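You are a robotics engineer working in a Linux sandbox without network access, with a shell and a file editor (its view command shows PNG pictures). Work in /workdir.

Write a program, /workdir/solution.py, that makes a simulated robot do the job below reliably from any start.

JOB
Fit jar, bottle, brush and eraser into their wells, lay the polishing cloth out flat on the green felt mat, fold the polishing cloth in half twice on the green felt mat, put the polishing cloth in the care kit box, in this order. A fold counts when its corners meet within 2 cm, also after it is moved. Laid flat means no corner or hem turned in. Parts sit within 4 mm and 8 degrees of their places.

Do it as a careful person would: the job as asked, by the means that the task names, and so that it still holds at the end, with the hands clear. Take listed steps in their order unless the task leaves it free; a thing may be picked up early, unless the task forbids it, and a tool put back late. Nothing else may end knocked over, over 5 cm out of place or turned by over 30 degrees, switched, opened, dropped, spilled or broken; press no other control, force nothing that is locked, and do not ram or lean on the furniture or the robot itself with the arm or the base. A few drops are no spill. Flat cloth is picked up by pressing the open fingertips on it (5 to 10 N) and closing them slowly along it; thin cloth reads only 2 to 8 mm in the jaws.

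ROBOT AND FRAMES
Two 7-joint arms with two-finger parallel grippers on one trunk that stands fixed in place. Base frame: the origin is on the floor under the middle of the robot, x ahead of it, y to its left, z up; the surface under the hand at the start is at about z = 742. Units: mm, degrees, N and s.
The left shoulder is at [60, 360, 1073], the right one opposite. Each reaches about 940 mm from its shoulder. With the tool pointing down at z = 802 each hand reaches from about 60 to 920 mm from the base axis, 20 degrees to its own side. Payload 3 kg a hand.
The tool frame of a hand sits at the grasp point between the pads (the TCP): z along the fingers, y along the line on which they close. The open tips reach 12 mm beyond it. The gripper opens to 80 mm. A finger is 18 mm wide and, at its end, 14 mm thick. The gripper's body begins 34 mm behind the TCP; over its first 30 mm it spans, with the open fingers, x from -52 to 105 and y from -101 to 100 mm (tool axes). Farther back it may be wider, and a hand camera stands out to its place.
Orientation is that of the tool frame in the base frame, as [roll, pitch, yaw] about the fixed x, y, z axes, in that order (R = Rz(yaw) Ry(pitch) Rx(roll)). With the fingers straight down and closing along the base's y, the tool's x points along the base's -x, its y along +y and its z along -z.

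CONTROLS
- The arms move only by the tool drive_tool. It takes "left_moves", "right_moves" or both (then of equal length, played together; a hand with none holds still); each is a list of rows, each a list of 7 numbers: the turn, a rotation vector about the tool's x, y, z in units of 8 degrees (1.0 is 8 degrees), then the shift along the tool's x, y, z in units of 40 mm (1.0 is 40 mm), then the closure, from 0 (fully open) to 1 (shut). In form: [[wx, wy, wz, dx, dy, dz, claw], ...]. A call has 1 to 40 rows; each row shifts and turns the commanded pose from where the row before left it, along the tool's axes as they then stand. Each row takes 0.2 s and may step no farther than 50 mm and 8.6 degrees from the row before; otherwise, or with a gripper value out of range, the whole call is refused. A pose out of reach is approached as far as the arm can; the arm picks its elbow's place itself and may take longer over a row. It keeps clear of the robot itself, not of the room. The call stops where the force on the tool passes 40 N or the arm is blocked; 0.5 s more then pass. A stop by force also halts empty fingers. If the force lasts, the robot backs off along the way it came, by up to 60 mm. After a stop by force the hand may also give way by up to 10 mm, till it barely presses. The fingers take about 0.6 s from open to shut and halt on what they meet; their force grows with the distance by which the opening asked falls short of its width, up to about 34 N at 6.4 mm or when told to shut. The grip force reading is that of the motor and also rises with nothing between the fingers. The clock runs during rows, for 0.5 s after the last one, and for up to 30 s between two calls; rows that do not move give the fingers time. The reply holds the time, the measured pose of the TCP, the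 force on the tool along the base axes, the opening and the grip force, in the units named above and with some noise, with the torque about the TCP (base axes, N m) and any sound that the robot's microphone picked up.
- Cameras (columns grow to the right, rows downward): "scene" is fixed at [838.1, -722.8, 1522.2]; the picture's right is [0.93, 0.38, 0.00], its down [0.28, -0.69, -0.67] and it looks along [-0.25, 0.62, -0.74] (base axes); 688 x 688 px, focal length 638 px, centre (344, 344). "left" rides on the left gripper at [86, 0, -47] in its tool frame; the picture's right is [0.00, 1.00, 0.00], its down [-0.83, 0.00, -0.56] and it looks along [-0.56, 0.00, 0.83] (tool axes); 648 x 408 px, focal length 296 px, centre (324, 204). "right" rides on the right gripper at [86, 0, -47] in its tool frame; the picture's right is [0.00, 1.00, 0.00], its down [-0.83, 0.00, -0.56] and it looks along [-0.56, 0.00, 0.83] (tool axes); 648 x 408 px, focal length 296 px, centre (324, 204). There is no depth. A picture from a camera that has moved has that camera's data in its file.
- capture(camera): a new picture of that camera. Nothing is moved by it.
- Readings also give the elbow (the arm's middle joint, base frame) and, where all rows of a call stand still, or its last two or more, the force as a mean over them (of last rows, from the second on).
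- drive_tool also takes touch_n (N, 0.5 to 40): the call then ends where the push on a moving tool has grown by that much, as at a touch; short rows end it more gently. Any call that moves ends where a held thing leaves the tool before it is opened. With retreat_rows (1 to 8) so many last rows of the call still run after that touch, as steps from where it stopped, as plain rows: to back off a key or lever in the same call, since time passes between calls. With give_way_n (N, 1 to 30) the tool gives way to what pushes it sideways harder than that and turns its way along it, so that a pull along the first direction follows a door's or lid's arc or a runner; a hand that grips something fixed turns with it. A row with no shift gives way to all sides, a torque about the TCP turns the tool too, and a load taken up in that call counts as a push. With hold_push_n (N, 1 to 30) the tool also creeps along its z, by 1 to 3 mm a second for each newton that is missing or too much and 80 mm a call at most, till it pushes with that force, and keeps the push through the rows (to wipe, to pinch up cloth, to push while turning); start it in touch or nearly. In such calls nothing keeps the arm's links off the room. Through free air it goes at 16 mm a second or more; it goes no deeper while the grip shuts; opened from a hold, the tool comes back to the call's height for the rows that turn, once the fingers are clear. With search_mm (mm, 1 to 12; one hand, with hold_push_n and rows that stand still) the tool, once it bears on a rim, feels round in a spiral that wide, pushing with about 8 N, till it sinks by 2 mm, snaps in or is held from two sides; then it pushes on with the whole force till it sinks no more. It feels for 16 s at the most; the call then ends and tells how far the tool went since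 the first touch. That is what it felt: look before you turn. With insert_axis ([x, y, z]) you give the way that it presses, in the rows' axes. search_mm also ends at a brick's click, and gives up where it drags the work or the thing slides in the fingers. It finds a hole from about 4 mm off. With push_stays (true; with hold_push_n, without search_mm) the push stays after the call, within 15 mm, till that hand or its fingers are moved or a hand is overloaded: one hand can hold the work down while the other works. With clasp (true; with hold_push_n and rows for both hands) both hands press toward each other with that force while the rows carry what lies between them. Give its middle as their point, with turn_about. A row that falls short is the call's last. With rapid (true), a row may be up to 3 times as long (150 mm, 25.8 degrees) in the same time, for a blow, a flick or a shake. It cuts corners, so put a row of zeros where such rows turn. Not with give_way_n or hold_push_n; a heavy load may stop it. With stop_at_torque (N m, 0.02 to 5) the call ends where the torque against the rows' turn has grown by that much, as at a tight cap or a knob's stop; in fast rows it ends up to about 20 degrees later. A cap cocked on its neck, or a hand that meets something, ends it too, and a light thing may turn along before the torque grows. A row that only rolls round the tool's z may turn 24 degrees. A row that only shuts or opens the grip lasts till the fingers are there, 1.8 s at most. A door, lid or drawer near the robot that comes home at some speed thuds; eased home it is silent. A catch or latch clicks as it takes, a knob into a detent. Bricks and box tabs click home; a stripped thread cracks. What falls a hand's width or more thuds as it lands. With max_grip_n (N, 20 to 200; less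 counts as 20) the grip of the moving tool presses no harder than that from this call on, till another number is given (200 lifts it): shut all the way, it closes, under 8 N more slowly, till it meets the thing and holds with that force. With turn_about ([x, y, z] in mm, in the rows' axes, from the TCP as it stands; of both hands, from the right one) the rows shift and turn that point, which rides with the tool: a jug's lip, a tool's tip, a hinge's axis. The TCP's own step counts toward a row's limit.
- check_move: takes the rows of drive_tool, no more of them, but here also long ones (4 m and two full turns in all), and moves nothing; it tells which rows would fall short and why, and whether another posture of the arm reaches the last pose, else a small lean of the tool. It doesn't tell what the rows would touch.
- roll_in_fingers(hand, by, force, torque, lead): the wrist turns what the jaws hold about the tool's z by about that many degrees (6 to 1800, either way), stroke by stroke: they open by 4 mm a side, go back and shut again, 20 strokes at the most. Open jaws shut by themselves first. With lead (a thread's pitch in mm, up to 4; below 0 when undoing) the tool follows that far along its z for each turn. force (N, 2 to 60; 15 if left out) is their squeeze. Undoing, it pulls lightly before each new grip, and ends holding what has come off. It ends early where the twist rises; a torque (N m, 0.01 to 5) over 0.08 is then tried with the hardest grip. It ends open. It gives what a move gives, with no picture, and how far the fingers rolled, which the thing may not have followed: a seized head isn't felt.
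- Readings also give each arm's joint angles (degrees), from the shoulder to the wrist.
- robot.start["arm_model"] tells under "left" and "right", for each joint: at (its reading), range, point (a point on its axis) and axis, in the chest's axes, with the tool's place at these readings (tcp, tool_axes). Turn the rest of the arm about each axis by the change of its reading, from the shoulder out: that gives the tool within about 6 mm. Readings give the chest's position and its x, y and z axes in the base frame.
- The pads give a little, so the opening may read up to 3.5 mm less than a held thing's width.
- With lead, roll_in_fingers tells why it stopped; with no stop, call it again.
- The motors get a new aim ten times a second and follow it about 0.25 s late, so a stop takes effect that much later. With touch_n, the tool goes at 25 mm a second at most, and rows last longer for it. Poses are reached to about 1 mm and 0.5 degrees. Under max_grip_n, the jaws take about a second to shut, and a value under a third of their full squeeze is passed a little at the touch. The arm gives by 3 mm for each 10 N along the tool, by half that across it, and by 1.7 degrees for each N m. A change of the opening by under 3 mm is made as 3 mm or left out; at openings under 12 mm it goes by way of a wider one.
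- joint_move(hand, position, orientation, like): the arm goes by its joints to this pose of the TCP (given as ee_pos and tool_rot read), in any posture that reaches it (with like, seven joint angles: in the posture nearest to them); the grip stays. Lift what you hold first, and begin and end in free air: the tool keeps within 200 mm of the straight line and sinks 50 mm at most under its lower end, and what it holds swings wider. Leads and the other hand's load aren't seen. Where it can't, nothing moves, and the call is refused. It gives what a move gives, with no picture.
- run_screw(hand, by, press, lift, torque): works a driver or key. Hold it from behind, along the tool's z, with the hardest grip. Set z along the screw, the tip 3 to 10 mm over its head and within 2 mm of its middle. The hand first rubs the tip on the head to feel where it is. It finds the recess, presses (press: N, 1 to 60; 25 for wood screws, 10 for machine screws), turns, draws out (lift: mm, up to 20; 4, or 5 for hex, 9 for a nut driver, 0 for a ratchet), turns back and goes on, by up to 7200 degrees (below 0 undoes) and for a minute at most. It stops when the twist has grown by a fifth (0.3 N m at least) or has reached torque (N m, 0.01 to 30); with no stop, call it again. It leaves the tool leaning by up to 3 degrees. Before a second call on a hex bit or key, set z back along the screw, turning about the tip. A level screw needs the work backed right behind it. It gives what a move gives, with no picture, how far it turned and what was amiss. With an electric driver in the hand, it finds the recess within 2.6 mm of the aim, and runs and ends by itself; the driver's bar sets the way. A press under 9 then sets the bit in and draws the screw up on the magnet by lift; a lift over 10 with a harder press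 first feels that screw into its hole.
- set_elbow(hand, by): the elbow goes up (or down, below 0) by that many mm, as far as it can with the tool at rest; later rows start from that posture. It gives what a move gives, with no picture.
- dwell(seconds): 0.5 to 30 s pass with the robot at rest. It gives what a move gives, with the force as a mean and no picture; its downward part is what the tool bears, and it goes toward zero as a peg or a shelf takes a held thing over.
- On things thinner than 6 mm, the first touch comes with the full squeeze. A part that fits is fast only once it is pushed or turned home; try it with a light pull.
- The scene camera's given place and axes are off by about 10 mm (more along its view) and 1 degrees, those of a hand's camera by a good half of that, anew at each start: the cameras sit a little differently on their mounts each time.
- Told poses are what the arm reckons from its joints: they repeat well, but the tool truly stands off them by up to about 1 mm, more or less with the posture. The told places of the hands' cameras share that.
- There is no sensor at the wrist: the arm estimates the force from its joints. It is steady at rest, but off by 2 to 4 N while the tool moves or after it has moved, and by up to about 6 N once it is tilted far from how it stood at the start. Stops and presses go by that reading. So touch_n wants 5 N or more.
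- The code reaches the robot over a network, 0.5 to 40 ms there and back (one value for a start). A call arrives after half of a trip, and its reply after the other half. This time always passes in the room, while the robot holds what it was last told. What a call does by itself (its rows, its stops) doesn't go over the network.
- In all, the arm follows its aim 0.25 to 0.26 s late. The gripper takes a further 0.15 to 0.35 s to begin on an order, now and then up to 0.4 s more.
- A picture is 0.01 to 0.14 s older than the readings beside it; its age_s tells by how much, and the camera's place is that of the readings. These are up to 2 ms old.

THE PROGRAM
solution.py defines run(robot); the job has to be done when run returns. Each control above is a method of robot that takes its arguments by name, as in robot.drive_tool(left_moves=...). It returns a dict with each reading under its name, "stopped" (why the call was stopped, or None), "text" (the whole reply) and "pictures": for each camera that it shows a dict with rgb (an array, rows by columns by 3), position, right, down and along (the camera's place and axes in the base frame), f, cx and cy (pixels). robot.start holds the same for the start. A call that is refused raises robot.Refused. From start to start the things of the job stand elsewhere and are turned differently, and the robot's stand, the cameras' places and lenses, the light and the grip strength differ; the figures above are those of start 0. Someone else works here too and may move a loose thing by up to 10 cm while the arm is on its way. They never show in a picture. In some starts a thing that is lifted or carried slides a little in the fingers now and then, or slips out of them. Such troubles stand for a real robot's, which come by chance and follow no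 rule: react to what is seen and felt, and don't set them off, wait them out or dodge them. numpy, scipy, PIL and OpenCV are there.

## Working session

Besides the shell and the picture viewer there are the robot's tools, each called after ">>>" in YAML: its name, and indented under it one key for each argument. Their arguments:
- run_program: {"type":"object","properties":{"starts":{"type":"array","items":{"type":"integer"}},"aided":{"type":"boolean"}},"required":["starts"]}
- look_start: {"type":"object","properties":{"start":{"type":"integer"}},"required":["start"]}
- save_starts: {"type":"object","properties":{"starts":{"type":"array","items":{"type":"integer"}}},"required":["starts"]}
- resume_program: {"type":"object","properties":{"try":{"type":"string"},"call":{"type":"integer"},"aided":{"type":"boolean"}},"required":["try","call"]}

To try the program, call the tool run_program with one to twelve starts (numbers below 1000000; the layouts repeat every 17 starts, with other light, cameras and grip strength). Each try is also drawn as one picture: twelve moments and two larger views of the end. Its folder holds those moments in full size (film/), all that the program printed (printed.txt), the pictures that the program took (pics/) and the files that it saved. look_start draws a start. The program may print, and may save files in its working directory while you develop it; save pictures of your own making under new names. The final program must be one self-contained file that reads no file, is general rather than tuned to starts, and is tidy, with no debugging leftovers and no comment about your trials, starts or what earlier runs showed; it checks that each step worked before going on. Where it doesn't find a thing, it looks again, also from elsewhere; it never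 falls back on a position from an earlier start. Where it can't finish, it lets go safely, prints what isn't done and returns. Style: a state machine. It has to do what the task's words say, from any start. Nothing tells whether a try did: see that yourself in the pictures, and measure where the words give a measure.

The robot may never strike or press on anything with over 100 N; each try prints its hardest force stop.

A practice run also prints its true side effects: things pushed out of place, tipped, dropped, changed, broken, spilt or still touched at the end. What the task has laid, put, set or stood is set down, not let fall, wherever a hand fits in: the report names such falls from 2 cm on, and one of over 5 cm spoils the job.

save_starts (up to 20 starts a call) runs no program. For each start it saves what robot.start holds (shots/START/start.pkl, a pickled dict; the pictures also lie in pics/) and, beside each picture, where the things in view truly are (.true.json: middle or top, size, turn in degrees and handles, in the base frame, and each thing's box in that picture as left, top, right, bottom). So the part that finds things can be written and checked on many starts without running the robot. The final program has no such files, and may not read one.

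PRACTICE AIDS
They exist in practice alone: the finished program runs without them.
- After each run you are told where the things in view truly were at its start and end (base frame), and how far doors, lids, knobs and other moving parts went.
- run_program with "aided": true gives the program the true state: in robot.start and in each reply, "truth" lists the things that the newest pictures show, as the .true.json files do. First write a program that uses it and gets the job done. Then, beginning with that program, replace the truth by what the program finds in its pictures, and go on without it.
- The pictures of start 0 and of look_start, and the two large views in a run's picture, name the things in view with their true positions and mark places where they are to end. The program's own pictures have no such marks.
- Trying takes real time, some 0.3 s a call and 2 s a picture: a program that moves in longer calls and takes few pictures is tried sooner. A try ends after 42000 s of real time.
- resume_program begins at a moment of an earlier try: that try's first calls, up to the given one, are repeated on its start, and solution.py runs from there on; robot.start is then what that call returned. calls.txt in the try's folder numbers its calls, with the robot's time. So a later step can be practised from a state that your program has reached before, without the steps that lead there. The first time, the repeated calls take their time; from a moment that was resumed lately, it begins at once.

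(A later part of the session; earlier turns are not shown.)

>>> run_program:
  starts: [209,210,211,212,213,214,215,216,217,218,219,220]
  aided: true

```text
start 209: the program ran to its end; ended at 367 s after 286 calls; force stops 0; side effects: none; picture: runs/097_start209/film.png
truly, at the start (base frame, mm): shoe cream jar middle [588.0, 87.0, 763.0], turned 40.0 degrees; sole wash bottle middle [768.0, -9.0, 788.0], turned -25.0 degrees; polish brush middle [497.0, -53.0, 760.0], turned 88.0 degrees; suede eraser middle [638.0, 172.0, 758.0], turned -173.0 degrees; polishing cloth middle [704.0, 322.0, 753.0], its own corners [[604.0, 415.0, 744.0], [526.0, 306.0, 743.0], [809.0, 261.0, 743.0], [877.0, 353.0, 747.0]], 39% lying open; green felt mat top [710.0, 35.0, 742.0], turned 90.0 degrees; care kit box top [616.0, -270.0, 746.0], turned -90.0 degrees; care kit box middle [655.0, -270.0, 755.0], turned -90.0 degrees; number one cube middle [580.0, 590.0, 754.0], turned -96.0 degrees
truly, at the end (base frame, mm): shoe cream jar middle [756.0, -205.0, 771.0], turned 40.0 degrees; sole wash bottle middle [757.0, -262.0, 796.0], turned -25.0 degrees; polish brush middle [774.0, -327.0, 768.0], turned 90.0 degrees; suede eraser middle [735.0, -327.0, 766.0], turned 90.0 degrees; polishing cloth middle [603.0, -274.0, 754.0], its own corners [[651.0, -177.0, 748.0], [660.0, -193.0, 751.0], [658.0, -195.0, 752.0], [644.0, -179.0, 747.0]], 28% lying open; green felt mat top [710.0, 35.0, 742.0], turned 90.0 degrees; care kit box top [616.0, -270.0, 746.0], turned -90.0 degrees; number one cube middle [580.0, 590.0, 754.0], turned -96.0 degrees; harbour style block middle [642.0, 595.0, 754.0], turned -87.0 degrees; dune style block middle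 [580.0, 680.0, 754.0], turned -90.0 degrees; care kit box middle [655.0, -270.0, 755.0], turned -90.0 degrees; number zero cube middle [642.0, 680.0, 754.0], turned -82.0 degrees
smooth_cloth smooth_cloth centre_cloth fold_once fold_twice VARIANT 209 stow 1 gap 57 inset 12
square_test take_side check_packet Done.

start 210: the program ran to its end; ended at 754 s after 500 calls; force stops 0; side effects: none; picture: runs/097_start210/film.png
truly, at the start (base frame, mm): shoe cream jar middle [612.0, 60.0, 763.0], turned 175.0 degrees; sole wash bottle middle [605.0, -69.0, 788.0], turned 27.0 degrees; polish brush middle [724.0, -10.0, 760.0], turned 103.0 degrees; suede eraser middle [579.0, -191.0, 758.0], turned 137.0 degrees; polishing cloth middle [695.0, 201.0, 753.0], its own corners [[602.0, 300.0, 744.0], [516.0, 198.0, 743.0], [795.0, 133.0, 743.0], [871.0, 219.0, 750.0]], 39% lying open; green felt mat top [710.0, -65.0, 742.0], turned 90.0 degrees; care kit box top [616.0, -370.0, 746.0], turned -90.0 degrees; care kit box middle [655.0, -370.0, 755.0], turned -90.0 degrees; number one cube middle [580.0, 490.0, 754.0], turned -96.0 degrees; harbour style block middle [642.0, 495.0, 754.0], turned -87.0 degrees; dune style block middle [580.0, 580.0, 754.0], turned -90.0 degrees
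truly, at the end (base frame, mm): shoe cream jar middle [757.0, -303.0, 771.0], turned 175.0 degrees; sole wash bottle middle [758.0, -362.0, 796.0], turned 27.0 degrees; polish brush middle [772.0, -427.0, 768.0], turned 90.0 degrees; suede eraser middle [735.0, -428.0, 766.0], turned -90.0 degrees; polishing cloth middle [634.0, -371.0, 754.0], its own corners [[575.0, -286.0, 753.0], [569.0, -301.0, 751.0], [563.0, -288.0, 747.0], [574.0, -289.0, 749.0]], 27% lying open; green felt mat top [710.0, -65.0, 742.0], turned 90.0 degrees; care kit box top [616.0, -370.0, 746.0], turned -90.0 degrees; care kit box middle [655.0, -370.0, 755.0], turned -90.0 degrees
smooth_cloth smooth_cloth centre_cloth fold_once fold_twice VARIANT 210 stow 0 gap 75 inset 12
fold_twice VARIANT 210 stow 0 gap 75 inset 12
smooth_cloth smooth_cloth smooth_cloth smooth_cloth smooth_cloth smooth_cloth smooth_cloth centre_cloth fold_once fold_twice VARIANT 210 stow 0 gap 75 inset 12
fold_twice VARIANT 210 stow 0 gap 75 inset 12
square_test take_packet stow_packet check_packet Done.

start 211: the program ran to its end; ended at 506 s after 339 calls; force stops 0; side effects: none; picture: runs/097_start211/film.png
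truly, at the start (base frame, mm): shoe cream jar middle [579.0, 15.0, 763.0], turned 118.0 degrees; sole wash bottle middle [666.0, -115.0, 788.0], turned -130.0 degrees; polish brush middle [592.0, -186.0, 760.0], turned 101.0 degrees; suede eraser middle [764.0, -23.0, 758.0], turned 144.0 degrees; polishing cloth middle [734.0, 223.0, 753.0], its own corners [[631.0, 314.0, 744.0], [555.0, 206.0, 743.0], [839.0, 164.0, 743.0], [907.0, 258.0, 749.0]], 39% lying open; green felt mat top [710.0, -65.0, 742.0], turned 90.0 degrees; care kit box top [616.0, -370.0, 746.0], turned -90.0 degrees; care kit box middle [655.0, -370.0, 755.0], turned -90.0 degrees; number one cube middle [580.0, 490.0, 754.0], turned -96.0 degrees; harbour style block middle [642.0, 495.0, 754.0], turned -87.0 degrees; dune style block middle [580.0, 580.0, 754.0], turned -90.0 degrees
truly, at the end (base frame, mm): shoe cream jar middle [758.0, -304.0, 771.0], turned 118.0 degrees; sole wash bottle middle [758.0, -362.0, 796.0], turned -130.0 degrees; polish brush middle [773.0, -428.0, 768.0], turned 90.0 degrees; suede eraser middle [736.0, -428.0, 766.0], turned 90.0 degrees; polishing cloth middle [603.0, -373.0, 753.0], its own corners [[654.0, -276.0, 751.0], [666.0, -297.0, 747.0], [669.0, -294.0, 748.0], [626.0, -271.0, 747.0]], 30% lying open; green felt mat top [710.0, -65.0, 742.0], turned 90.0 degrees; care kit box top [616.0, -370.0, 746.0], turned -90.0 degrees; number one cube middle [580.0, 490.0, 754.0], turned -96.0 degrees; dune style block middle [580.0, 580.0, 754.0], turned -90.0 degrees; harbour style block middle [642.0, 495.0, 754.0], turned -87.0 degrees; number zero cube middle [642.0, 580.0, 754.0], turned -82.0 degrees; care kit box middle [655.0, -370.0, 755.0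], turned -90.0 degrees; meadow style block middle [704.0, 580.0, 754.0], turned -88.0 degrees; sale header middle [780.0, 510.0, 781.0], turned -90.0 degrees; header rack middle [780.0, 510.0, 750.0], turned -90.0 degrees
smooth_cloth smooth_cloth centre_cloth fold_once fold_twice VARIANT 211 stow 1 gap 75 inset 12
fold_twice VARIANT 211 stow 1 gap 75 inset 12
fold_twice VARIANT 211 stow 1 gap 75 inset 12
square_test take_side check_packet Done.

start 212: the program ran to its end; ended at 410 s after 280 calls; force stops 0; side effects: none; picture: runs/097_start212/film.png
truly, at the start (base frame, mm): shoe cream jar middle [708.0, 9.0, 763.0], turned -91.0 degrees; sole wash bottle middle [650.0, 121.0, 788.0], turned -131.0 degrees; polish brush middle [580.0, 39.0, 760.0], turned 120.0 degrees; suede eraser middle [791.0, -45.0, 758.0], turned 76.0 degrees; polishing cloth middle [785.0, 337.0, 753.0], its own corners [[663.0, 399.0, 744.0], [617.0, 274.0, 743.0], [902.0, 307.0, 743.0], [945.0, 412.0, 750.0]], 39% lying open; green felt mat top [760.0, 35.0, 742.0], turned 90.0 degrees; care kit box top [666.0, -270.0, 746.0], turned -90.0 degrees; care kit box middle [705.0, -270.0, 755.0], turned -90.0 degrees; number one cube middle [630.0, 590.0, 754.0], turned -96.0 degrees; harbour style block middle [692.0, 595.0, 754.0], turned -87.0 degrees
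truly, at the end (base frame, mm): shoe cream jar middle [807.0, -203.0, 771.0], turned -90.0 degrees; sole wash bottle middle [807.0, -262.0, 796.0], turned -131.0 degrees; polish brush middle [823.0, -329.0, 768.0], turned 89.0 degrees; suede eraser middle [785.0, -328.0, 766.0], turned 90.0 degrees; polishing cloth middle [687.0, -287.0, 757.0], its own corners [[630.0, -201.0, 747.0], [630.0, -202.0, 749.0], [610.0, -218.0, 747.0], [625.0, -220.0, 747.0]], 28% lying open; green felt mat top [760.0, 35.0, 742.0], turned 90.0 degrees; care kit box top [666.0, -270.0, 746.0], turned -90.0 degrees; care kit box middle [705.0, -270.0, 755.0], turned -90.0 degrees
smooth_cloth smooth_cloth centre_cloth fold_once fold_twice VARIANT 212 stow 0 gap 57 inset 20
square_test take_packet stow_packet check_packet Done.

start 213: the program ran to its end; ended at 579 s after 384 calls; force stops 0; side effects: none; picture: runs/097_start213/film.png
truly, at the start (base frame, mm): shoe cream jar middle [517.0, 17.0, 763.0], turned 84.0 degrees; sole wash bottle middle [618.0, -121.0, 788.0], turned 137.0 degrees; polish brush middle [494.0, -106.0, 760.0], turned -112.0 degrees; suede eraser middle [749.0, -63.0, 758.0], turned -33.0 degrees; polishing cloth middle [725.0, 167.0, 753.0], its own corners [[631.0, 265.0, 744.0], [546.0, 163.0, 743.0], [826.0, 99.0, 743.0], [900.0, 189.0, 748.0]], 39% lying open; green felt mat top [710.0, -115.0, 742.0], turned 90.0 degrees; care kit box top [616.0, -420.0, 746.0], turned -90.0 degrees; number one cube middle [580.0, 440.0, 754.0], turned -96.0 degrees; harbour style block middle [642.0, 445.0, 754.0], turned -87.0 degrees; care kit box middle [655.0, -420.0, 755.0], turned -90.0 degrees; sale header middle [780.0,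 460.0, 781.0], turned -90.0 degrees; dune style block middle [580.0, 530.0, 754.0], turned -90.0 degrees; number zero cube middle [642.0, 530.0, 754.0], turned -82.0 degrees; header rack middle [780.0, 460.0, 750.0], turned -90.0 degrees; meadow style block middle [704.0, 530.0, 754.0], turned -88.0 degrees
truly, at the end (base frame, mm): shoe cream jar middle [758.0, -353.0, 771.0], turned 85.0 degrees; sole wash bottle middle [758.0, -411.0, 796.0], turned 138.0 degrees; polish brush middle [774.0, -479.0, 768.0], turned -90.0 degrees; suede eraser middle [736.0, -478.0, 766.0], turned -90.0 degrees; polishing cloth middle [608.0, -424.0, 754.0], its own corners [[676.0, -361.0, 747.0], [687.0, -355.0, 749.0], [693.0, -353.0, 753.0], [661.0, -346.0, 747.0]], 29% lying open; green felt mat top [710.0, -115.0, 742.0], turned 90.0 degrees; care kit box top [616.0, -420.0, 746.0], turned -90.0 degrees; number one cube middle [580.0, 440.0, 754.0], turned -96.0 degrees; dune style block middle [580.0, 530.0, 754.0], turned -90.0 degrees; harbour style block middle [642.0, 445.0, 754.0], turned -87.0 degrees; number zero cube middle [642.0, 530.0, 754.0], turned -82.0 degrees; care kit box middle [655.0, -420.0, 755.0], turned -90.0 degrees; meadow style block middle [704.0, 530.0, 754.0], turned -88.0 degrees; sale header middle [780.0, 460.0, 781.0], turned -90.0 degrees; header rack middle [780.0, 460.0, 750.0], turned -90.0 degrees
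smooth_cloth smooth_cloth centre_cloth fold_once fold_twice VARIANT 213 stow 1 gap 57 inset 20
fold_twice VARIANT 213 stow 1 gap 57 inset 20
fold_twice VARIANT 213 stow 1 gap 57 inset 20
fold_twice VARIANT 213 stow 1 gap 57 inset 20
fold_twice VARIANT 213 stow 1 gap 57 inset 20
square_test take_side check_packet Done.

start 214: the program ran to its end; ended at 638 s after 424 calls; force stops 0; side effects: none; picture: runs/097_start214/film.png
truly, at the start (base frame, mm): shoe cream jar middle [737.0, -102.0, 763.0], turned 55.0 degrees; sole wash bottle middle [649.0, -152.0, 788.0], turned -33.0 degrees; polish brush middle [583.0, -143.0, 760.0], turned -86.0 degrees; suede eraser middle [587.0, -61.0, 758.0], turned -165.0 degrees; polishing cloth middle [727.0, 243.0, 753.0], its own corners [[623.0, 332.0, 744.0], [550.0, 220.0, 743.0], [834.0, 187.0, 743.0], [899.0, 280.0, 749.0]], 39% lying open; green felt mat top [710.0, -15.0, 742.0], turned 90.0 degrees; care kit box top [616.0, -320.0, 746.0], turned -90.0 degrees; care kit box middle [655.0, -320.0, 755.0], turned -90.0 degrees
truly, at the end (base frame, mm): shoe cream jar middle [758.0, -254.0, 771.0], turned 54.0 degrees; sole wash bottle middle [758.0, -313.0, 796.0], turned -33.0 degrees; polish brush middle [774.0, -377.0, 768.0], turned -91.0 degrees; suede eraser middle [735.0, -378.0, 766.0], turned 90.0 degrees; polishing cloth middle [687.0, -52.0, 746.0], its own corners [[540.0, -30.0, 743.0], [786.0, 58.0, 745.0], [757.0, 82.0, 743.0], [541.0, -5.0, 744.0]], 53% lying open; green felt mat top [710.0, -15.0, 742.0], turned 90.0 degrees; care kit box top [616.0, -320.0, 746.0], turned -90.0 degrees; care kit box middle [655.0, -320.0, 755.0], turned -90.0 degrees; sale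 header middle [780.0, 560.0, 781.0], turned -90.0 degrees
smooth_cloth smooth_cloth centre_cloth fold_once fold_twice VARIANT 214 stow 0 gap 75 inset 20
fold_twice VARIANT 214 stow 0 gap 75 inset 20
fold_twice VARIANT 214 stow 0 gap 75 inset 20
smooth_cloth smooth_cloth smooth_cloth smooth_cloth smooth_cloth smooth_cloth smooth_cloth smooth_cloth smooth_cloth smooth_cloth Stopped: study_cloth does not succeed.
Not done: lay the cloth flat, fold it once, fold it a second time, put it in the box.

start 215: the program ran to its end; ended at 566 s after 388 calls; force stops 0; side effects: none; picture: runs/097_start215/film.png
truly, at the start (base frame, mm): shoe cream jar middle [764.0, -85.0, 763.0], turned 102.0 degrees; sole wash bottle middle [612.0, 65.0, 788.0], turned -176.0 degrees; polish brush middle [702.0, -7.0, 760.0], turned -34.0 degrees; suede eraser middle [555.0, 121.0, 758.0], turned -164.0 degrees; polishing cloth middle [719.0, 317.0, 753.0], its own corners [[605.0, 393.0, 744.0], [543.0, 277.0, 743.0], [832.0, 273.0, 743.0], [884.0, 377.0, 748.0]], 39% lying open; green felt mat top [710.0, 35.0, 742.0], turned 90.0 degrees; care kit box top [616.0, -270.0, 746.0], turned -90.0 degrees; care kit box middle [655.0, -270.0, 755.0], turned -90.0 degrees; number one cube middle [580.0, 590.0, 754.0], turned -96.0 degrees; harbour style block middle [642.0, 595.0, 754.0], turned -87.0 degrees; sale header middle [780.0, 610.0, 781.0], turned -90.0 degrees; dune style block middle [580.0, 680.0, 754.0], turned -90.0 degrees; number zero cube middle [642.0, 680.0, 754.0], turned -82.0 degrees; header rack middle [780.0, 610.0, 750.0], turned -90.0 degrees
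truly, at the end (base frame, mm): shoe cream jar middle [757.0, -204.0, 771.0], turned 102.0 degrees; sole wash bottle middle [758.0, -262.0, 796.0], turned -176.0 degrees; polish brush middle [773.0, -327.0, 768.0], turned 90.0 degrees; suede eraser middle [735.0, -327.0, 766.0], turned 90.0 degrees; polishing cloth middle [690.0, -7.0, 745.0], its own corners [[542.0, 27.0, 743.0], [801.0, 90.0, 744.0], [774.0, 119.0, 743.0], [543.0, 52.0, 745.0]], 54% lying open; green felt mat top [710.0, 35.0, 742.0], turned 90.0 degrees; care kit box top [616.0, -270.0, 746.0], turned -90.0 degrees; care kit box middle [655.0, -270.0, 755.0], turned -90.0 degrees
inspect_part smooth_cloth smooth_cloth centre_cloth fold_once fold_twice VARIANT 215 stow 1 gap 75 inset 20
fold_twice VARIANT 215 stow 1 gap 75 inset 20
smooth_cloth smooth_cloth smooth_cloth smooth_cloth smooth_cloth smooth_cloth smooth_cloth smooth_cloth smooth_cloth smooth_cloth Stopped: study_cloth does not succeed.
Not done: lay the cloth flat, fold it once, fold it a second time, put it in the box.

start 216: the program ran to its end; ended at 621 s after 409 calls; force stops 0; side effects: none; picture: runs/097_start216/film.png
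truly, at the start (base frame, mm): shoe cream jar middle [666.0, 25.0, 763.0], turned -87.0 degrees; sole wash bottle middle [520.0, -205.0, 788.0], turned 9.0 degrees; polish brush middle [651.0, -115.0, 760.0], turned 160.0 degrees; suede eraser middle [566.0, -117.0, 758.0], turned -175.0 degrees; polishing cloth middle [714.0, 209.0, 753.0], its own corners [[621.0, 310.0, 744.0], [534.0, 209.0, 743.0], [813.0, 140.0, 743.0], [889.0, 227.0, 749.0]], 39% lying open; green felt mat top [710.0, -65.0, 742.0], turned 90.0 degrees; care kit box top [616.0, -370.0, 746.0], turned -90.0 degrees; care kit box middle [655.0, -370.0, 755.0], turned -90.0 degrees; number one cube middle [580.0, 490.0, 754.0], turned -96.0 degrees; harbour style block middle [642.0, 495.0, 754.0], turned -87.0 degrees
truly, at the end (base frame, mm): shoe cream jar middle [757.0, -304.0, 771.0], turned -87.0 degrees; sole wash bottle middle [758.0, -362.0, 796.0], turned 3.0 degrees; polish brush middle [773.0, -426.0, 768.0], turned -90.0 degrees; suede eraser middle [736.0, -428.0, 766.0], turned 91.0 degrees; polishing cloth middle [630.0, -392.0, 754.0], its own corners [[559.0, -317.0, 747.0], [562.0, -312.0, 747.0], [548.0, -325.0, 748.0], [560.0, -339.0, 747.0]], 27% lying open; green felt mat top [710.0, -65.0, 742.0], turned 90.0 degrees; care kit box top [617.0, -371.0, 746.0], turned -90.0 degrees; number one cube middle [580.0, 490.0, 754.0], turned -96.0 degrees; dune style block middle [580.0, 580.0, 754.0], turned -90.0 degrees; harbour style block middle [642.0, 495.0, 754.0], turned -87.0 degrees; number zero cube middle [642.0, 580.0, 754.0], turned -82.0 degrees; care kit box middle [656.0, -370.0, 755.0], turned -90.0 degrees; meadow style block middle [704.0, 580.0, 754.0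], turned -88.0 degrees; sale header middle [780.0, 510.0, 781.0], turned -90.0 degrees; header rack middle [780.0, 510.0, 750.0], turned -90.0 degrees
search_part inspect_part smooth_cloth smooth_cloth centre_cloth fold_once fold_twice VARIANT 216 stow 0 gap 57 inset 12
fold_twice VARIANT 216 stow 0 gap 57 inset 12
fold_twice VARIANT 216 stow 0 gap 57 inset 12
fold_twice VARIANT 216 stow 0 gap 57 inset 12
square_test take_packet stow_packet check_packet Done.

start 217: the program ran to its end; ended at 393 s after 285 calls; force stops 0; side effects: none; picture: runs/097_start217/film.png
truly, at the start (base frame, mm): shoe cream jar middle [706.0, 68.0, 763.0], turned 170.0 degrees; sole wash bottle middle [784.0, -79.0, 788.0], turned -11.0 degrees; polish brush middle [726.0, -147.0, 760.0], turned -179.0 degrees; suede eraser middle [636.0, 80.0, 758.0], turned 128.0 degrees; polishing cloth middle [753.0, 277.0, 753.0], its own corners [[628.0, 331.0, 744.0], [587.0, 206.0, 743.0], [872.0, 253.0, 743.0], [907.0, 363.0, 749.0]], 39% lying open; green felt mat top [760.0, -15.0, 742.0], turned 90.0 degrees; care kit box top [666.0, -320.0, 746.0], turned -90.0 degrees; care kit box middle [705.0, -320.0, 755.0], turned -90.0 degrees; number one cube middle [630.0, 540.0, 754.0], turned -96.0 degrees
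truly, at the end (base frame, mm): shoe cream jar middle [808.0, -255.0, 771.0], turned 134.0 degrees; sole wash bottle middle [808.0, -312.0, 796.0], turned -11.0 degrees; polish brush middle [823.0, -378.0, 768.0], turned -90.0 degrees; suede eraser middle [785.0, -377.0, 766.0], turned 90.0 degrees; polishing cloth middle [655.0, -325.0, 755.0], its own corners [[688.0, -221.0, 758.0], [725.0, -255.0, 747.0], [730.0, -256.0, 747.0], [683.0, -226.0, 747.0]], 29% lying open; green felt mat top [760.0, -15.0, 742.0], turned 90.0 degrees; care kit box top [666.0, -320.0, 746.0], turned -90.0 degrees; number one cube middle [630.0, 540.0, 754.0], turned -96.0 degrees; dune style block middle [630.0, 630.0, 754.0], turned -90.0 degrees; harbour style block middle [692.0, 545.0, 754.0], turned -87.0 degrees; number zero cube middle [692.0, 630.0, 754.0], turned -82.0 degrees; care kit box middle [705.0, -320.0, 755.0], turned -90.0 degrees
inspect_part smooth_cloth smooth_cloth centre_cloth fold_once fold_twice VARIANT 217 stow 1 gap 57 inset 12
square_test take_side check_packet Done.

start 218: the program ran to its end; ended at 826 s after 544 calls; force stops 0; side effects: none; picture: runs/097_start218/film.png
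truly, at the start (base frame, mm): shoe cream jar middle [715.0, -62.0, 763.0], turned 164.0 degrees; sole wash bottle middle [607.0, -32.0, 788.0], turned -163.0 degrees; polish brush middle [508.0, -128.0, 760.0], turned 117.0 degrees; suede eraser middle [784.0, -142.0, 758.0], turned -76.0 degrees; polishing cloth middle [694.0, 143.0, 753.0], its own corners [[587.0, 227.0, 744.0], [517.0, 114.0, 743.0], [805.0, 93.0, 743.0], [864.0, 192.0, 750.0]], 39% lying open; green felt mat top [710.0, -115.0, 742.0], turned 90.0 degrees; care kit box top [616.0, -420.0, 746.0], turned -90.0 degrees; care kit box middle [655.0, -420.0, 755.0], turned -90.0 degrees; number one cube middle [580.0, 440.0, 754.0], turned -96.0 degrees; harbour style block middle [642.0, 445.0, 754.0], turned -87.0 degrees
truly, at the end (base frame, mm): shoe cream jar middle [757.0, -352.0, 771.0], turned 163.0 degrees; sole wash bottle middle [758.0, -410.0, 796.0], turned -166.0 degrees; polish brush middle [774.0, -477.0, 768.0], turned 90.0 degrees; suede eraser middle [736.0, -477.0, 766.0], turned -90.0 degrees; polishing cloth middle [681.0, 0.0, 746.0], its own corners [[525.0, 24.0, 743.0], [820.0, 72.0, 744.0], [819.0, 76.0, 745.0], [527.0, 18.0, 745.0]], 46% lying open; green felt mat top [710.0, -115.0, 742.0], turned 90.0 degrees; care kit box top [616.0, -419.0, 746.0], turned -90.0 degrees; number one cube middle [580.0, 440.0, 754.0], turned -96.0 degrees; dune style block middle [580.0, 530.0, 754.0], turned -90.0 degrees; harbour style block middle [642.0, 445.0, 754.0], turned -87.0 degrees; number zero cube middle [642.0, 530.0, 754.0], turned -82.0 degrees; care kit box middle [655.0, -419.0, 755.0], turned -90.0 degrees; meadow style block middle [704.0, 530.0, 754.0],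 turned -88.0 degrees; sale header middle [780.0, 460.0, 781.0], turned -90.0 degrees; header rack middle [780.0, 460.0, 750.0], turned -90.0 degrees
stand_part inspect_part inspect_part smooth_cloth smooth_cloth centre_cloth fold_once fold_twice VARIANT 218 stow 0 gap 75 inset 12
fold_twice VARIANT 218 stow 0 gap 75 inset 12
fold_twice VARIANT 218 stow 0 gap 75 inset 12
fold_twice VARIANT 218 stow 0 gap 75 inset 12
fold_twice VARIANT 218 stow 0 gap 75 inset 12
fold_twice VARIANT 218 stow 0 gap 75 inset 12
smooth_cloth smooth_cloth smooth_cloth smooth_cloth smooth_cloth smooth_cloth smooth_cloth smooth_cloth smooth_cloth smooth_cloth Stopped: study_cloth does not succeed.
Not done: lay the cloth flat, fold it once, fold it a second time, put it in the box.

start 219: the program ran to its end; ended at 507 s after 317 calls; force stops 0; side effects: none; picture: runs/097_start219/film.png
truly, at the start (base frame, mm): shoe cream jar middle [718.0, -70.0, 763.0], turned -51.0 degrees; sole wash bottle middle [577.0, 77.0, 788.0], turned -21.0 degrees; polish brush middle [578.0, -12.0, 760.0], turned -5.0 degrees; suede eraser middle [709.0, 53.0, 758.0], turned -177.0 degrees; polishing cloth middle [725.0, 266.0, 753.0], its own corners [[624.0, 358.0, 744.0], [546.0, 249.0, 743.0], [830.0, 206.0, 743.0], [899.0, 296.0, 750.0]], 39% lying open; green felt mat top [710.0, 35.0, 742.0], turned 90.0 degrees; care kit box top [616.0, -270.0, 746.0], turned -90.0 degrees; care kit box middle [655.0, -270.0, 755.0], turned -90.0 degrees
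truly, at the end (base frame, mm): shoe cream jar middle [757.0, -204.0, 771.0], turned -51.0 degrees; sole wash bottle middle [757.0, -262.0, 796.0], turned -21.0 degrees; polish brush middle [772.0, -327.0, 768.0], turned 90.0 degrees; suede eraser middle [735.0, -329.0, 766.0], turned 90.0 degrees; polishing cloth middle [606.0, -279.0, 758.0], its own corners [[668.0, -219.0, 747.0], [689.0, -206.0, 747.0], [680.0, -191.0, 747.0], [655.0, -215.0, 747.0]], 29% lying open; green felt mat top [710.0, 35.0, 742.0], turned 90.0 degrees; care kit box top [616.0, -270.0, 746.0], turned -90.0 degrees; harbour style block middle [642.0, 595.0, 754.0], turned -87.0 degrees; care kit box middle [655.0, -270.0, 755.0], turned -90.0 degrees
smooth_cloth smooth_cloth centre_cloth fold_once fold_twice VARIANT 219 stow 1 gap 75 inset 12
fold_twice VARIANT 219 stow 1 gap 75 inset 12
fold_twice VARIANT 219 stow 1 gap 75 inset 12
square_test take_side check_packet Done.

start 220: the program ran to its end; ended at 490 s after 331 calls; force stops 0; side effects: none; picture: runs/097_start220/film.png
truly, at the start (base frame, mm): shoe cream jar middle [576.0, -161.0, 763.0], turned -24.0 degrees; sole wash bottle middle [564.0, -26.0, 788.0], turned 89.0 degrees; polish brush middle [755.0, -20.0, 760.0], turned 97.0 degrees; suede eraser middle [730.0, -127.0, 758.0], turned -45.0 degrees; polishing cloth middle [741.0, 130.0, 753.0], its own corners [[636.0, 217.0, 744.0], [563.0, 106.0, 743.0], [849.0, 75.0, 743.0], [914.0, 169.0, 750.0]], 39% lying open; green felt mat top [710.0, -65.0, 742.0], turned 90.0 degrees; care kit box top [616.0, -370.0, 746.0], turned -90.0 degrees; care kit box middle [655.0, -370.0, 755.0], turned -90.0 degrees; number one cube middle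 [580.0, 490.0, 754.0], turned -96.0 degrees; harbour style block middle [642.0, 495.0, 754.0], turned -87.0 degrees; sale header middle [780.0, 510.0, 781.0], turned -90.0 degrees; dune style block middle [580.0, 580.0, 754.0], turned -90.0 degrees
truly, at the end (base frame, mm): shoe cream jar middle [759.0, -304.0, 771.0], turned -24.0 degrees; sole wash bottle middle [757.0, -361.0, 796.0], turned 88.0 degrees; polish brush middle [773.0, -429.0, 768.0], turned 90.0 degrees; suede eraser middle [736.0, -428.0, 766.0], turned -90.0 degrees; polishing cloth middle [632.0, -395.0, 756.0], its own corners [[585.0, -299.0, 747.0], [591.0, -303.0, 758.0], [584.0, -305.0, 761.0], [580.0, -322.0, 747.0]], 25% lying open; green felt mat top [710.0, -65.0, 742.0], turned 90.0 degrees; care kit box top [617.0, -369.0, 746.0], turned -90.0 degrees; number one cube middle [580.0, 490.0, 754.0], turned -96.0 degrees; dune style block middle [580.0, 580.0, 754.0], turned -90.0 degrees; harbour style block middle [642.0, 495.0, 754.0], turned -87.0 degrees; number zero cube middle [642.0, 580.0, 754.0], turned -82.0 degrees; care kit box middle [656.0, -369.0, 755.0], turned -90.0 degrees; meadow style block middle [704.0, 580.0, 754.0], turned -88.0 degrees; sale header middle [780.0, 510.0, 781.0], turned -90.0 degrees; header rack middle [780.0, 510.0, 750.0], turned -90.0 degrees
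inspect_part smooth_cloth smooth_cloth free_corner smooth_cloth centre_cloth fold_once fold_twice VARIANT 220 stow 0 gap 57 inset 20
square_test take_packet stow_packet check_packet Done.
```

```bash
cd /workdir; python3 fs.py 097 hang,over
```

```text
209  stow 1 gap 57 inset 12
   strip   c0 520,97 | 303,-4,2 299,-1,3 -6,7,4  
   Dlift   c0 539,102 | 266,-13,2 260,-10,3 -4,7,2  o [3.2, 3.0
   after   c0 655,92 | 5,-5,6 -8,11,5 -4,6,1 M20 
   Q0      c0 655,92 | 5,-5,6 -8,11,5 -4,6,1 M20 
   Q40     c0 655,92 | 4,-5,6 -6,9,5 -4,5,1 M17 
   Q30     c0 658,94 | 1,-7,6 -8,7,5 -7,1,1 M16 
   Q20     c0 659,95 | -1,-7,6 -8,6,3 -7,-1,1 M15 
   Slift   c0 655,104 | 0,-8,6 -8,-7,6 -8,-1,1 M11 o [3.8
   Swall   c0 645,-46 | 4,-11,5 0,-13,7 -7,-4,1 M13 
   Sin     c0 651,-168 | 8,-7,23 5,-7,25 -8,-1,30 M18 
   Sdown   c0 651,-178 | 9,-16,9 7,-20,11 -7,-2,5 M23 
   boxed   c0 651,-177 | 9,-16,9 7,-18,10 -7,-2,5 M21 
210  stow 0 gap 75 inset 12  stow 0 gap 75 inset 12  stow 0 gap 75 inset 12  stow 0 gap 75 inset 12
   strip   c0 519,68 | 304,-6,3 300,-3,3 -6,5,2  
   Dlift   c0 538,61 | 262,3,3 249,12,3 -2,-2,2  o [15.1, 3.4
   strip   c0 520,59 | 306,6,2 296,14,3 -7,-2,2  
   Dlift   c0 536,27 | 267,43,3 250,55,3 -4,-7,2  o [15.0, 3.4
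   strip   c0 833,57 | -2,6,1 -309,20,3 -306,22,1  
   Dlift   c0 808,48 | -11,14,1 -260,29,3 -260,27,1  o [14.3, 3.2
   strip   c0 834,49 | -10,14,1 -312,28,3 -307,27,1  
   Dlift   c0 802,55 | -25,16,1 -261,19,3 -257,19,1  o [4.5, 3.2
   after   c0 668,49 | -24,14,4 -7,7,1 -1,1,1 M27 
   Q0      c0 668,49 | -24,14,4 -7,7,1 -1,1,1 M27 
   Q40     c0 666,52 | -20,10,5 -3,4,1 -3,2,3 M22 
   Q30     c0 667,53 | -18,6,5 -5,2,1 -4,1,2 M19 
   Q20     c0 667,52 | -14,5,5 -6,3,1 -4,1,2 M14 
   take_   c0 667,52 | -14,5,5 -6,3,1 -4,1,2 M14 
   boxed   c0 575,-286 | -6,-15,9 -12,-2,5 -1,-3,7 M16 
211  stow 1 gap 75 inset 12  stow 1 gap 75 inset 12  stow 1 gap 75 inset 12
   strip   c0 520,68 | 302,-7,2 299,-5,3 -6,7,3  
   Dlift   c0 542,61 | 255,10,2 246,15,3 -6,2,2  o [14.0, 11.8
   strip   c0 520,67 | 298,1,2 291,7,3 -13,-4,1  
   Dlift   c0 539,53 | 258,18,3 241,31,3 -8,-15,2  o [14.2, 4.2
   strip   c0 515,60 | 303,7,3 293,17,3 -11,-11,1  
   Dlift   c0 540,56 | 250,5,3 233,20,2 0,-8,3  o [4.0, 7.0
   after   c0 651,49 | 4,-4,4 -19,17,2 -24,8,1 M31 
   Q0      c0 651,49 | 4,-4,4 -19,17,2 -24,8,1 M31 
   Q40     c0 650,51 | 1,-4,4 -18,14,2 -23,4,1 M26 
   Q30     c0 652,54 | -1,-7,3 -17,9,4 -25,-1,1 M25 
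   Q20     c0 651,53 | 0,-6,4 -12,8,5 -24,-1,1 M24 
   Slift   c0 652,57 | -2,-7,3 -15,7,3 -25,1,1 M25 o [3.0
   Swall   c0 659,-148 | 6,-14,2 3,-9,8 -26,-2,1 M34 
   Sin     c0 658,-268 | 11,-10,14 14,-7,16 -28,0,37 M47 
   Sdown   c0 654,-277 | 13,-21,5 15,-18,6 -28,6,5 M49 
   boxed   c0 654,-276 | 12,-21,5 15,-18,6 -28,5,5 M48 
212  stow 0 gap 57 inset 20
   strip   c0 572,95 | 303,-3,2 299,0,3 -7,4,2  
   Dlift   c0 589,102 | 264,-3,3 245,10,2 -4,2,2  o [3.5, 2.2
   after   c0 709,98 | 7,-1,3 -17,22,1 -21,5,1 M33 
   Q0      c0 709,98 | 7,-1,3 -17,22,1 -21,5,1 M33 
   Q40     c0 708,100 | 6,-2,2 -16,20,1 -20,3,1 M31 
   Q30     c0 709,102 | 4,-2,2 -16,19,1 -20,1,1 M29 
   Q20     c0 711,102 | 2,-1,2 -17,19,1 -22,0,1 M27 
   take_   c0 711,102 | 2,-1,2 -17,19,1 -22,0,1 M27 
   boxed   c0 633,-198 | 0,-1,7 -24,-21,5 -8,-21,5 M31 
   R0      c0 633,-198 | 0,-1,7 -24,-21,5 -8,-21,5 M31 
   R40     c0 631,-200 | 0,-1,7 -22,-20,5 -6,-20,5 M29 
   R30     c0 630,-201 | 0,-1,7 -21,-19,5 -5,-19,5 M28 
   R20     c0 630,-201 | 0,-1,7 -20,-17,5 -5,-19,5 M26 
213  stow 1 gap 57 inset 20  stow 1 gap 57 inset 20  stow 1 gap 57 inset 20  stow 1 gap 57 inset 20  stow 1 gap 57 inset 20
   strip   c0 521,71 | 303,-6,2 297,-3,3 -8,3,2  
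   Dlift   c0 528,68 | 289,-5,2 269,4,3 6,6,1  o [2.4, 2.0
   strip   c0 522,70 | 304,-5,2 287,4,3 1,6,3  
   Dlift   c0 537,74 | 275,-7,2 268,-5,3 4,7,2  o [2.4, 2.0
   strip   c0 527,74 | 299,-12,1 301,-12,3 0,5,4  
   Dlift   c0 542,81 | 272,-18,1 269,-18,3 3,5,2  o [2.4, 2.0
   strip   c0 518,66 | 295,3,1 302,2,3 2,4,4  
   Dlift   c0 537,73 | 260,1,1 264,-1,3 1,3,2  o [2.4, 2.0
   strip   c0 519,65 | 294,4,1 301,2,3 -1,3,4  
   Dlift   c0 540,57 | 257,13,1 264,11,3 4,-1,3  o [4.8, 4.4
   after   c0 653,46 | 10,10,5 8,19,6 -5,-6,1 M28 
   Q0      c0 653,46 | 10,10,5 8,19,6 -5,-6,1 M28 
   Q40     c0 653,46 | 10,10,5 8,19,6 -5,-6,1 M28 
   Q30     c0 653,46 | 9,11,4 9,18,10 -5,-5,1 M28 
   Q20     c0 653,46 | 9,11,5 9,18,12 -5,-5,1 M29 
   Slift   c0 655,45 | 9,9,5 10,11,11 -6,-4,1 M24 o [6.5
   Swall   c0 680,-227 | 10,6,6 13,8,11 -9,7,1 M24 
   Sin     c0 681,-338 | 11,5,8 18,5,12 -14,15,11 M33 
   Sdown   c0 676,-362 | 11,7,7 17,8,11 -16,16,5 M34 
   boxed   c0 676,-361 | 11,6,7 17,8,11 -15,15,5 M33 
214  stow 0 gap 75 inset 20  stow 0 gap 75 inset 20  stow 0 gap 75 inset 20
   strip   c0 519,72 | 302,-6,4 300,-3,5 -5,3,2  
   Dlift   c0 540,68 | 255,3,4 246,11,4 -5,1,2  o [14.9, 13.9
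   strip   c0 519,64 | 302,1,4 297,9,4 -7,2,1  
   Dlift   c0 544,65 | 255,6,4 241,17,4 -6,1,1  o [14.6, 13.3
   strip   c0 515,64 | 304,3,4 296,13,4 -8,1,1  
   Dlift   c0 531,51 | 263,20,5 245,36,1 -7,-5,1  o [14.4, 4.3
215  stow 1 gap 75 inset 20  stow 1 gap 75 inset 20
   strip   c0 523,98 | 302,-7,2 297,-4,3 -7,5,2  
   Dlift   c0 538,79 | 262,20,3 250,27,3 -8,-2,1  o [14.9, 3.3
   strip   c0 518,92 | 302,5,2 294,11,3 -11,-1,1  
   Dlift   c0 542,94 | 256,6,3 240,16,3 -9,-3,2  o [14.2, 13.5
216  stow 0 gap 57 inset 12  stow 0 gap 57 inset 12  stow 0 gap 57 inset 12  stow 0 gap 57 inset 12
   strip   c0 519,70 | 303,-5,2 300,-3,3 -5,7,4  
   Dlift   c0 541,80 | 266,-21,2 259,-16,3 -3,7,2  o [2.6, 3.4
   strip   c0 525,73 | 297,-8,2 293,-4,3 -11,2,1  
   Dlift   c0 543,84 | 265,-25,2 259,-20,3 -8,1,1  o [2.6, 3.1
   strip   c0 523,74 | 299,-9,2 296,-4,3 -9,0,2  
   Dlift   c0 544,84 | 264,-25,2 259,-20,3 -4,2,2  o [2.6, 2.9
   strip   c0 525,75 | 296,-11,2 292,-6,3 -8,0,2  
   Dlift   c0 540,80 | 265,-18,2 260,-12,3 -5,1,2  o [3.1, 3.1
   after   c0 668,48 | 9,-6,3 -13,21,3 -22,21,1 M41 
   Q0      c0 668,48 | 9,-6,3 -13,21,3 -22,21,1 M41 
   Q40     c0 666,50 | 10,-6,1 -8,18,1 -17,12,1 M32 
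   Q30     c0 669,54 | 6,-9,1 -10,14,1 -23,7,1 M33 
   Q20     c0 667,57 | 6,-6,1 -7,14,1 -22,5,1 M30 
   take_   c0 667,57 | 6,-6,1 -7,14,1 -22,5,1 M30 
   boxed   c0 562,-313 | 6,6,7 -15,-15,5 -5,-24,5 M32 
   R0      c0 562,-313 | 6,6,7 -15,-15,5 -5,-24,5 M32 
   R40     c0 561,-315 | 5,4,6 -12,-12,5 -2,-22,5 M26 
   R30     c0 561,-316 | 3,5,6 -12,-10,5 -1,-21,5 M26 
   R20     c0 559,-317 | 3,5,5 -11,-8,6 1,-22,5 M27 
217  stow 1 gap 57 inset 12
   strip   c0 570,69 | 302,-4,2 297,-1,3 -10,3,2  
   Dlift   c0 591,76 | 261,-12,3 255,-9,3 -7,3,2  o [3.5, 3.0
   after   c0 702,65 | 2,0,6 -9,12,5 -4,-1,1 M16 
   Q0      c0 702,65 | 2,0,6 -9,12,5 -4,-1,1 M16 
   Q40     c0 701,65 | 2,0,6 -6,11,6 -3,-1,1 M13 
   Q30     c0 704,70 | -1,-5,5 -9,6,5 -6,-6,1 M13 
   Q20     c0 703,70 | -1,-5,5 -7,6,3 -5,-6,1 M12 
   Slift   c0 702,73 | -1,-8,7 -5,-6,7 -6,-6,1 M9 o [3.2
   Swall   c0 702,-95 | 15,-20,4 15,-22,5 -6,-5,1 M27 
   Sin     c0 692,-218 | 33,-13,8 39,-16,8 -7,0,34 M55 
   Sdown   c0 688,-221 | 37,-35,6 43,-40,6 -5,-5,5 M59 
   boxed   c0 688,-221 | 37,-34,5 42,-35,5 -5,-5,5 M55 
218  stow 0 gap 75 inset 12  stow 0 gap 75 inset 12  stow 0 gap 75 inset 12  stow 0 gap 75 inset 12  stow 0 gap 75 inset 12  stow 0 gap 75 inset 12
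   strip   c0 524,71 | 301,-6,2 295,-3,3 -11,3,2  
   Dlift   c0 547,68 | 249,4,3 240,9,3 -8,1,2  o [14.5, 11.0
   strip   c0 520,64 | 301,6,2 296,10,3 -9,1,2  
   Dlift   c0 546,69 | 252,6,3 241,12,3 -7,-2,3  o [14.8, 11.9
   strip   c0 517,67 | 301,4,2 293,10,3 -9,-2,2  
   Dlift   c0 540,68 | 251,9,3 239,17,3 -9,-4,2  o [14.8, 13.6
   strip   c0 515,63 | 301,14,3 295,19,3 -8,-3,3  
   Dlift   c0 537,61 | 248,21,2 241,28,3 -5,-6,3  o [14.5, 4.3
   strip   c0 513,55 | 299,26,2 296,32,3 -5,-4,3  
   Dlift   c0 534,53 | 246,33,2 240,42,3 -4,-10,2  o [14.8, 4.3
   strip   c0 512,60 | 295,17,1 294,22,3 -9,-10,1  
   Dlift   c0 528,44 | 257,27,2 247,33,3 -1,-16,2  o [15.4, 4.1
219  stow 1 gap 75 inset 12  stow 1 gap 75 inset 12  stow 1 gap 75 inset 12
   strip   c0 522,98 | 303,-3,2 298,1,3 -7,7,3  
   Dlift   c0 545,100 | 255,0,2 245,6,2 -4,1,3  o [14.5, 11.2
   strip   c0 523,97 | 299,-1,2 295,3,3 -7,2,2  
   Dlift   c0 548,100 | 254,1,2 240,10,2 -7,-1,3  o [14.2, 13.3
   strip   c0 522,97 | 297,0,2 289,7,3 -10,-1,2  
   Dlift   c0 551,104 | 243,-3,2 222,11,1 -4,0,3  o [4.3, 6.3
   after   c0 637,76 | 24,16,1 2,37,1 -10,0,1 M38 
   Q0      c0 637,76 | 24,16,1 2,37,1 -10,0,1 M38 
   Q40     c0 636,77 | 22,15,1 6,35,1 -9,-1,1 M39 
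   Q30     c0 636,77 | 21,15,1 6,35,1 -9,-1,1 M39 
   Q20     c0 636,77 | 19,16,1 7,35,1 -9,-1,1 M39 
   Slift   c0 636,80 | 23,14,1 9,30,1 -11,-2,1 M37 o [2.9
   Swall   c0 668,-89 | 21,14,2 7,31,1 -10,-1,1 M36 
   Sin     c0 667,-195 | 22,11,6 14,24,13 -13,4,5 M35 
   Sdown   c0 669,-219 | 21,11,5 12,24,5 -14,4,5 M35 
   boxed   c0 668,-219 | 21,13,5 12,28,5 -13,4,5 M35 
220  stow 0 gap 57 inset 20
   strip   c0 518,76 | 297,-13,9 300,-7,12 -2,3,3  
   Dlift   c0 539,84 | 259,-15,8 260,-12,11 -1,2,3  o [5.4, 2.2
   after   c0 660,69 | 2,-4,9 -1,7,10 -19,6,1 M24 
   Q0      c0 660,69 | 2,-4,9 -1,7,10 -19,6,1 M24 
   Q40     c0 660,69 | 2,-3,11 0,6,11 -18,5,1 M23 
   Q30     c0 663,71 | -2,-5,12 -4,3,15 -22,1,1 M23 
   Q20     c0 662,72 | 0,-4,11 -5,2,17 -23,0,1 M25 
   take_   c0 662,72 | 0,-4,11 -5,2,17 -23,0,1 M25 
   boxed   c0 586,-297 | 10,-4,14 0,-5,16 -10,-24,5 M29 
   R0      c0 586,-297 | 10,-4,14 0,-5,16 -10,-24,5 M29 
   R40     c0 586,-297 | 9,-4,14 0,-5,15 -7,-22,5 M25 
   R30     c0 585,-298 | 7,-4,15 -1,-6,17 -5,-22,5 M23 
   R20     c0 585,-299 | 6,-4,16 -1,-6,19 -5,-23,5 M24 
```

```bash
cd /workdir; cat pt.py; cat pk.py; for r in 209 212 213 216 217 220 214; do echo == $r; grep -n "fold_once" -A14 runs/097_start$r/trace.txt | grep "max_grip_n': 20}" | head -2 | sed 's/\[[^]]*\]//g'; done
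```

```text
# python3 pt.py COLS SCALE state tag:cam,tag:cam run run ...
import sys
from pk import read
from vw import grid
ims=[];lab=[]
for r in sys.argv[4:]:
    L=read(r)
    for w in sys.argv[3].split(','):
        t,c,*n=w.split(':'); m=[i for i,x in enumerate(L) if x[0]==t and x[1][0]==c]
        if not m: continue
        i=m[int(n[0]) if n else -1]; im=L[i][2]['pictures'][L[i][1]]['rgb'][:,:,::-1]
        if c=='s':
            import cv2; im=cv2.resize(im[180:490,60:552],(648,408))
        ims.append(im); lab.append(f'{r} {i} {t}')
grid(ims,int(sys.argv[1]),'v/a.jpg',float(sys.argv[2]),lab)
import pickle,cv2,sys,glob,numpy as np
from vw import grid,crop
def read(d):
    d=sorted(glob.glob('/workdir/runs/'+('*' if d=='-' else d+'*')))[-1] if not d.startswith('/') else d
    L=[]; f=open(d+'/log.pks','rb')
    while True:
        try: t,c,r=pickle.load(f)
        except EOFError: return L
        r['pictures'][c]['rgb']=cv2.imdecode(r['pictures'][c]['rgb'],-1); L.append((t,c,r))
if __name__=='__main__':
    L=read(sys.argv[1]); cols=int(sys.argv[2]); sc=float(sys.argv[3]); sel=sys.argv[4:]
    idx=[]
    for s in sel:
        if ':' in s: idx+=list(range(len(L)))[slice(*[int(x) if x else None for x in s.split(':')])]
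        elif s.lstrip('-').isdigit(): idx.append(int(s)%len(L))
        else: idx+=[i for i,l in enumerate(L) if s in l[:2]]
    idx=idx or range(len(L))
    grid([crop(L[i][2]['pictures'][L[i][1]])[:,:,::-1] for i in idx],cols,'v/a.jpg',sc,[f'{i} {L[i][0]}' for i in idx])
== 209
369-#185 t=231.3 real 7 n=1 {'max_grip_n': 20}  | l   F o2.4 g20 | r   F o2.4 g20
== 212
327-#161 t=207.1 real 6 n=1 {'max_grip_n': 20}  | l   F o2.4 g19 | r   F o2.2 g19
== 213
318-#161 t=216.5 real 6 n=1 {'max_grip_n': 20}  | l   F o2.4 g22 | r   F o2.4 g22
== 216
360-#177 t=246.3 real 7 n=1 {'max_grip_n': 20}  | l   F o2.3 g22 | r   F o2.3 g24
== 217
365-#184 t=251.9 real 7 n=1 {'max_grip_n': 20}  | l   F o2.4 g22 | r   F o2.4 g22
== 220
415-#216 t=301.2 real 7 n=1 {'max_grip_n': 20}  | l   F o2.4 g21 | r   F o2.4 g22
== 214
343-#174 t=224.2 real 7 n=1 {'max_grip_n': 20}  | l   F o2.3 g18 | r   F o2.3 g17
```

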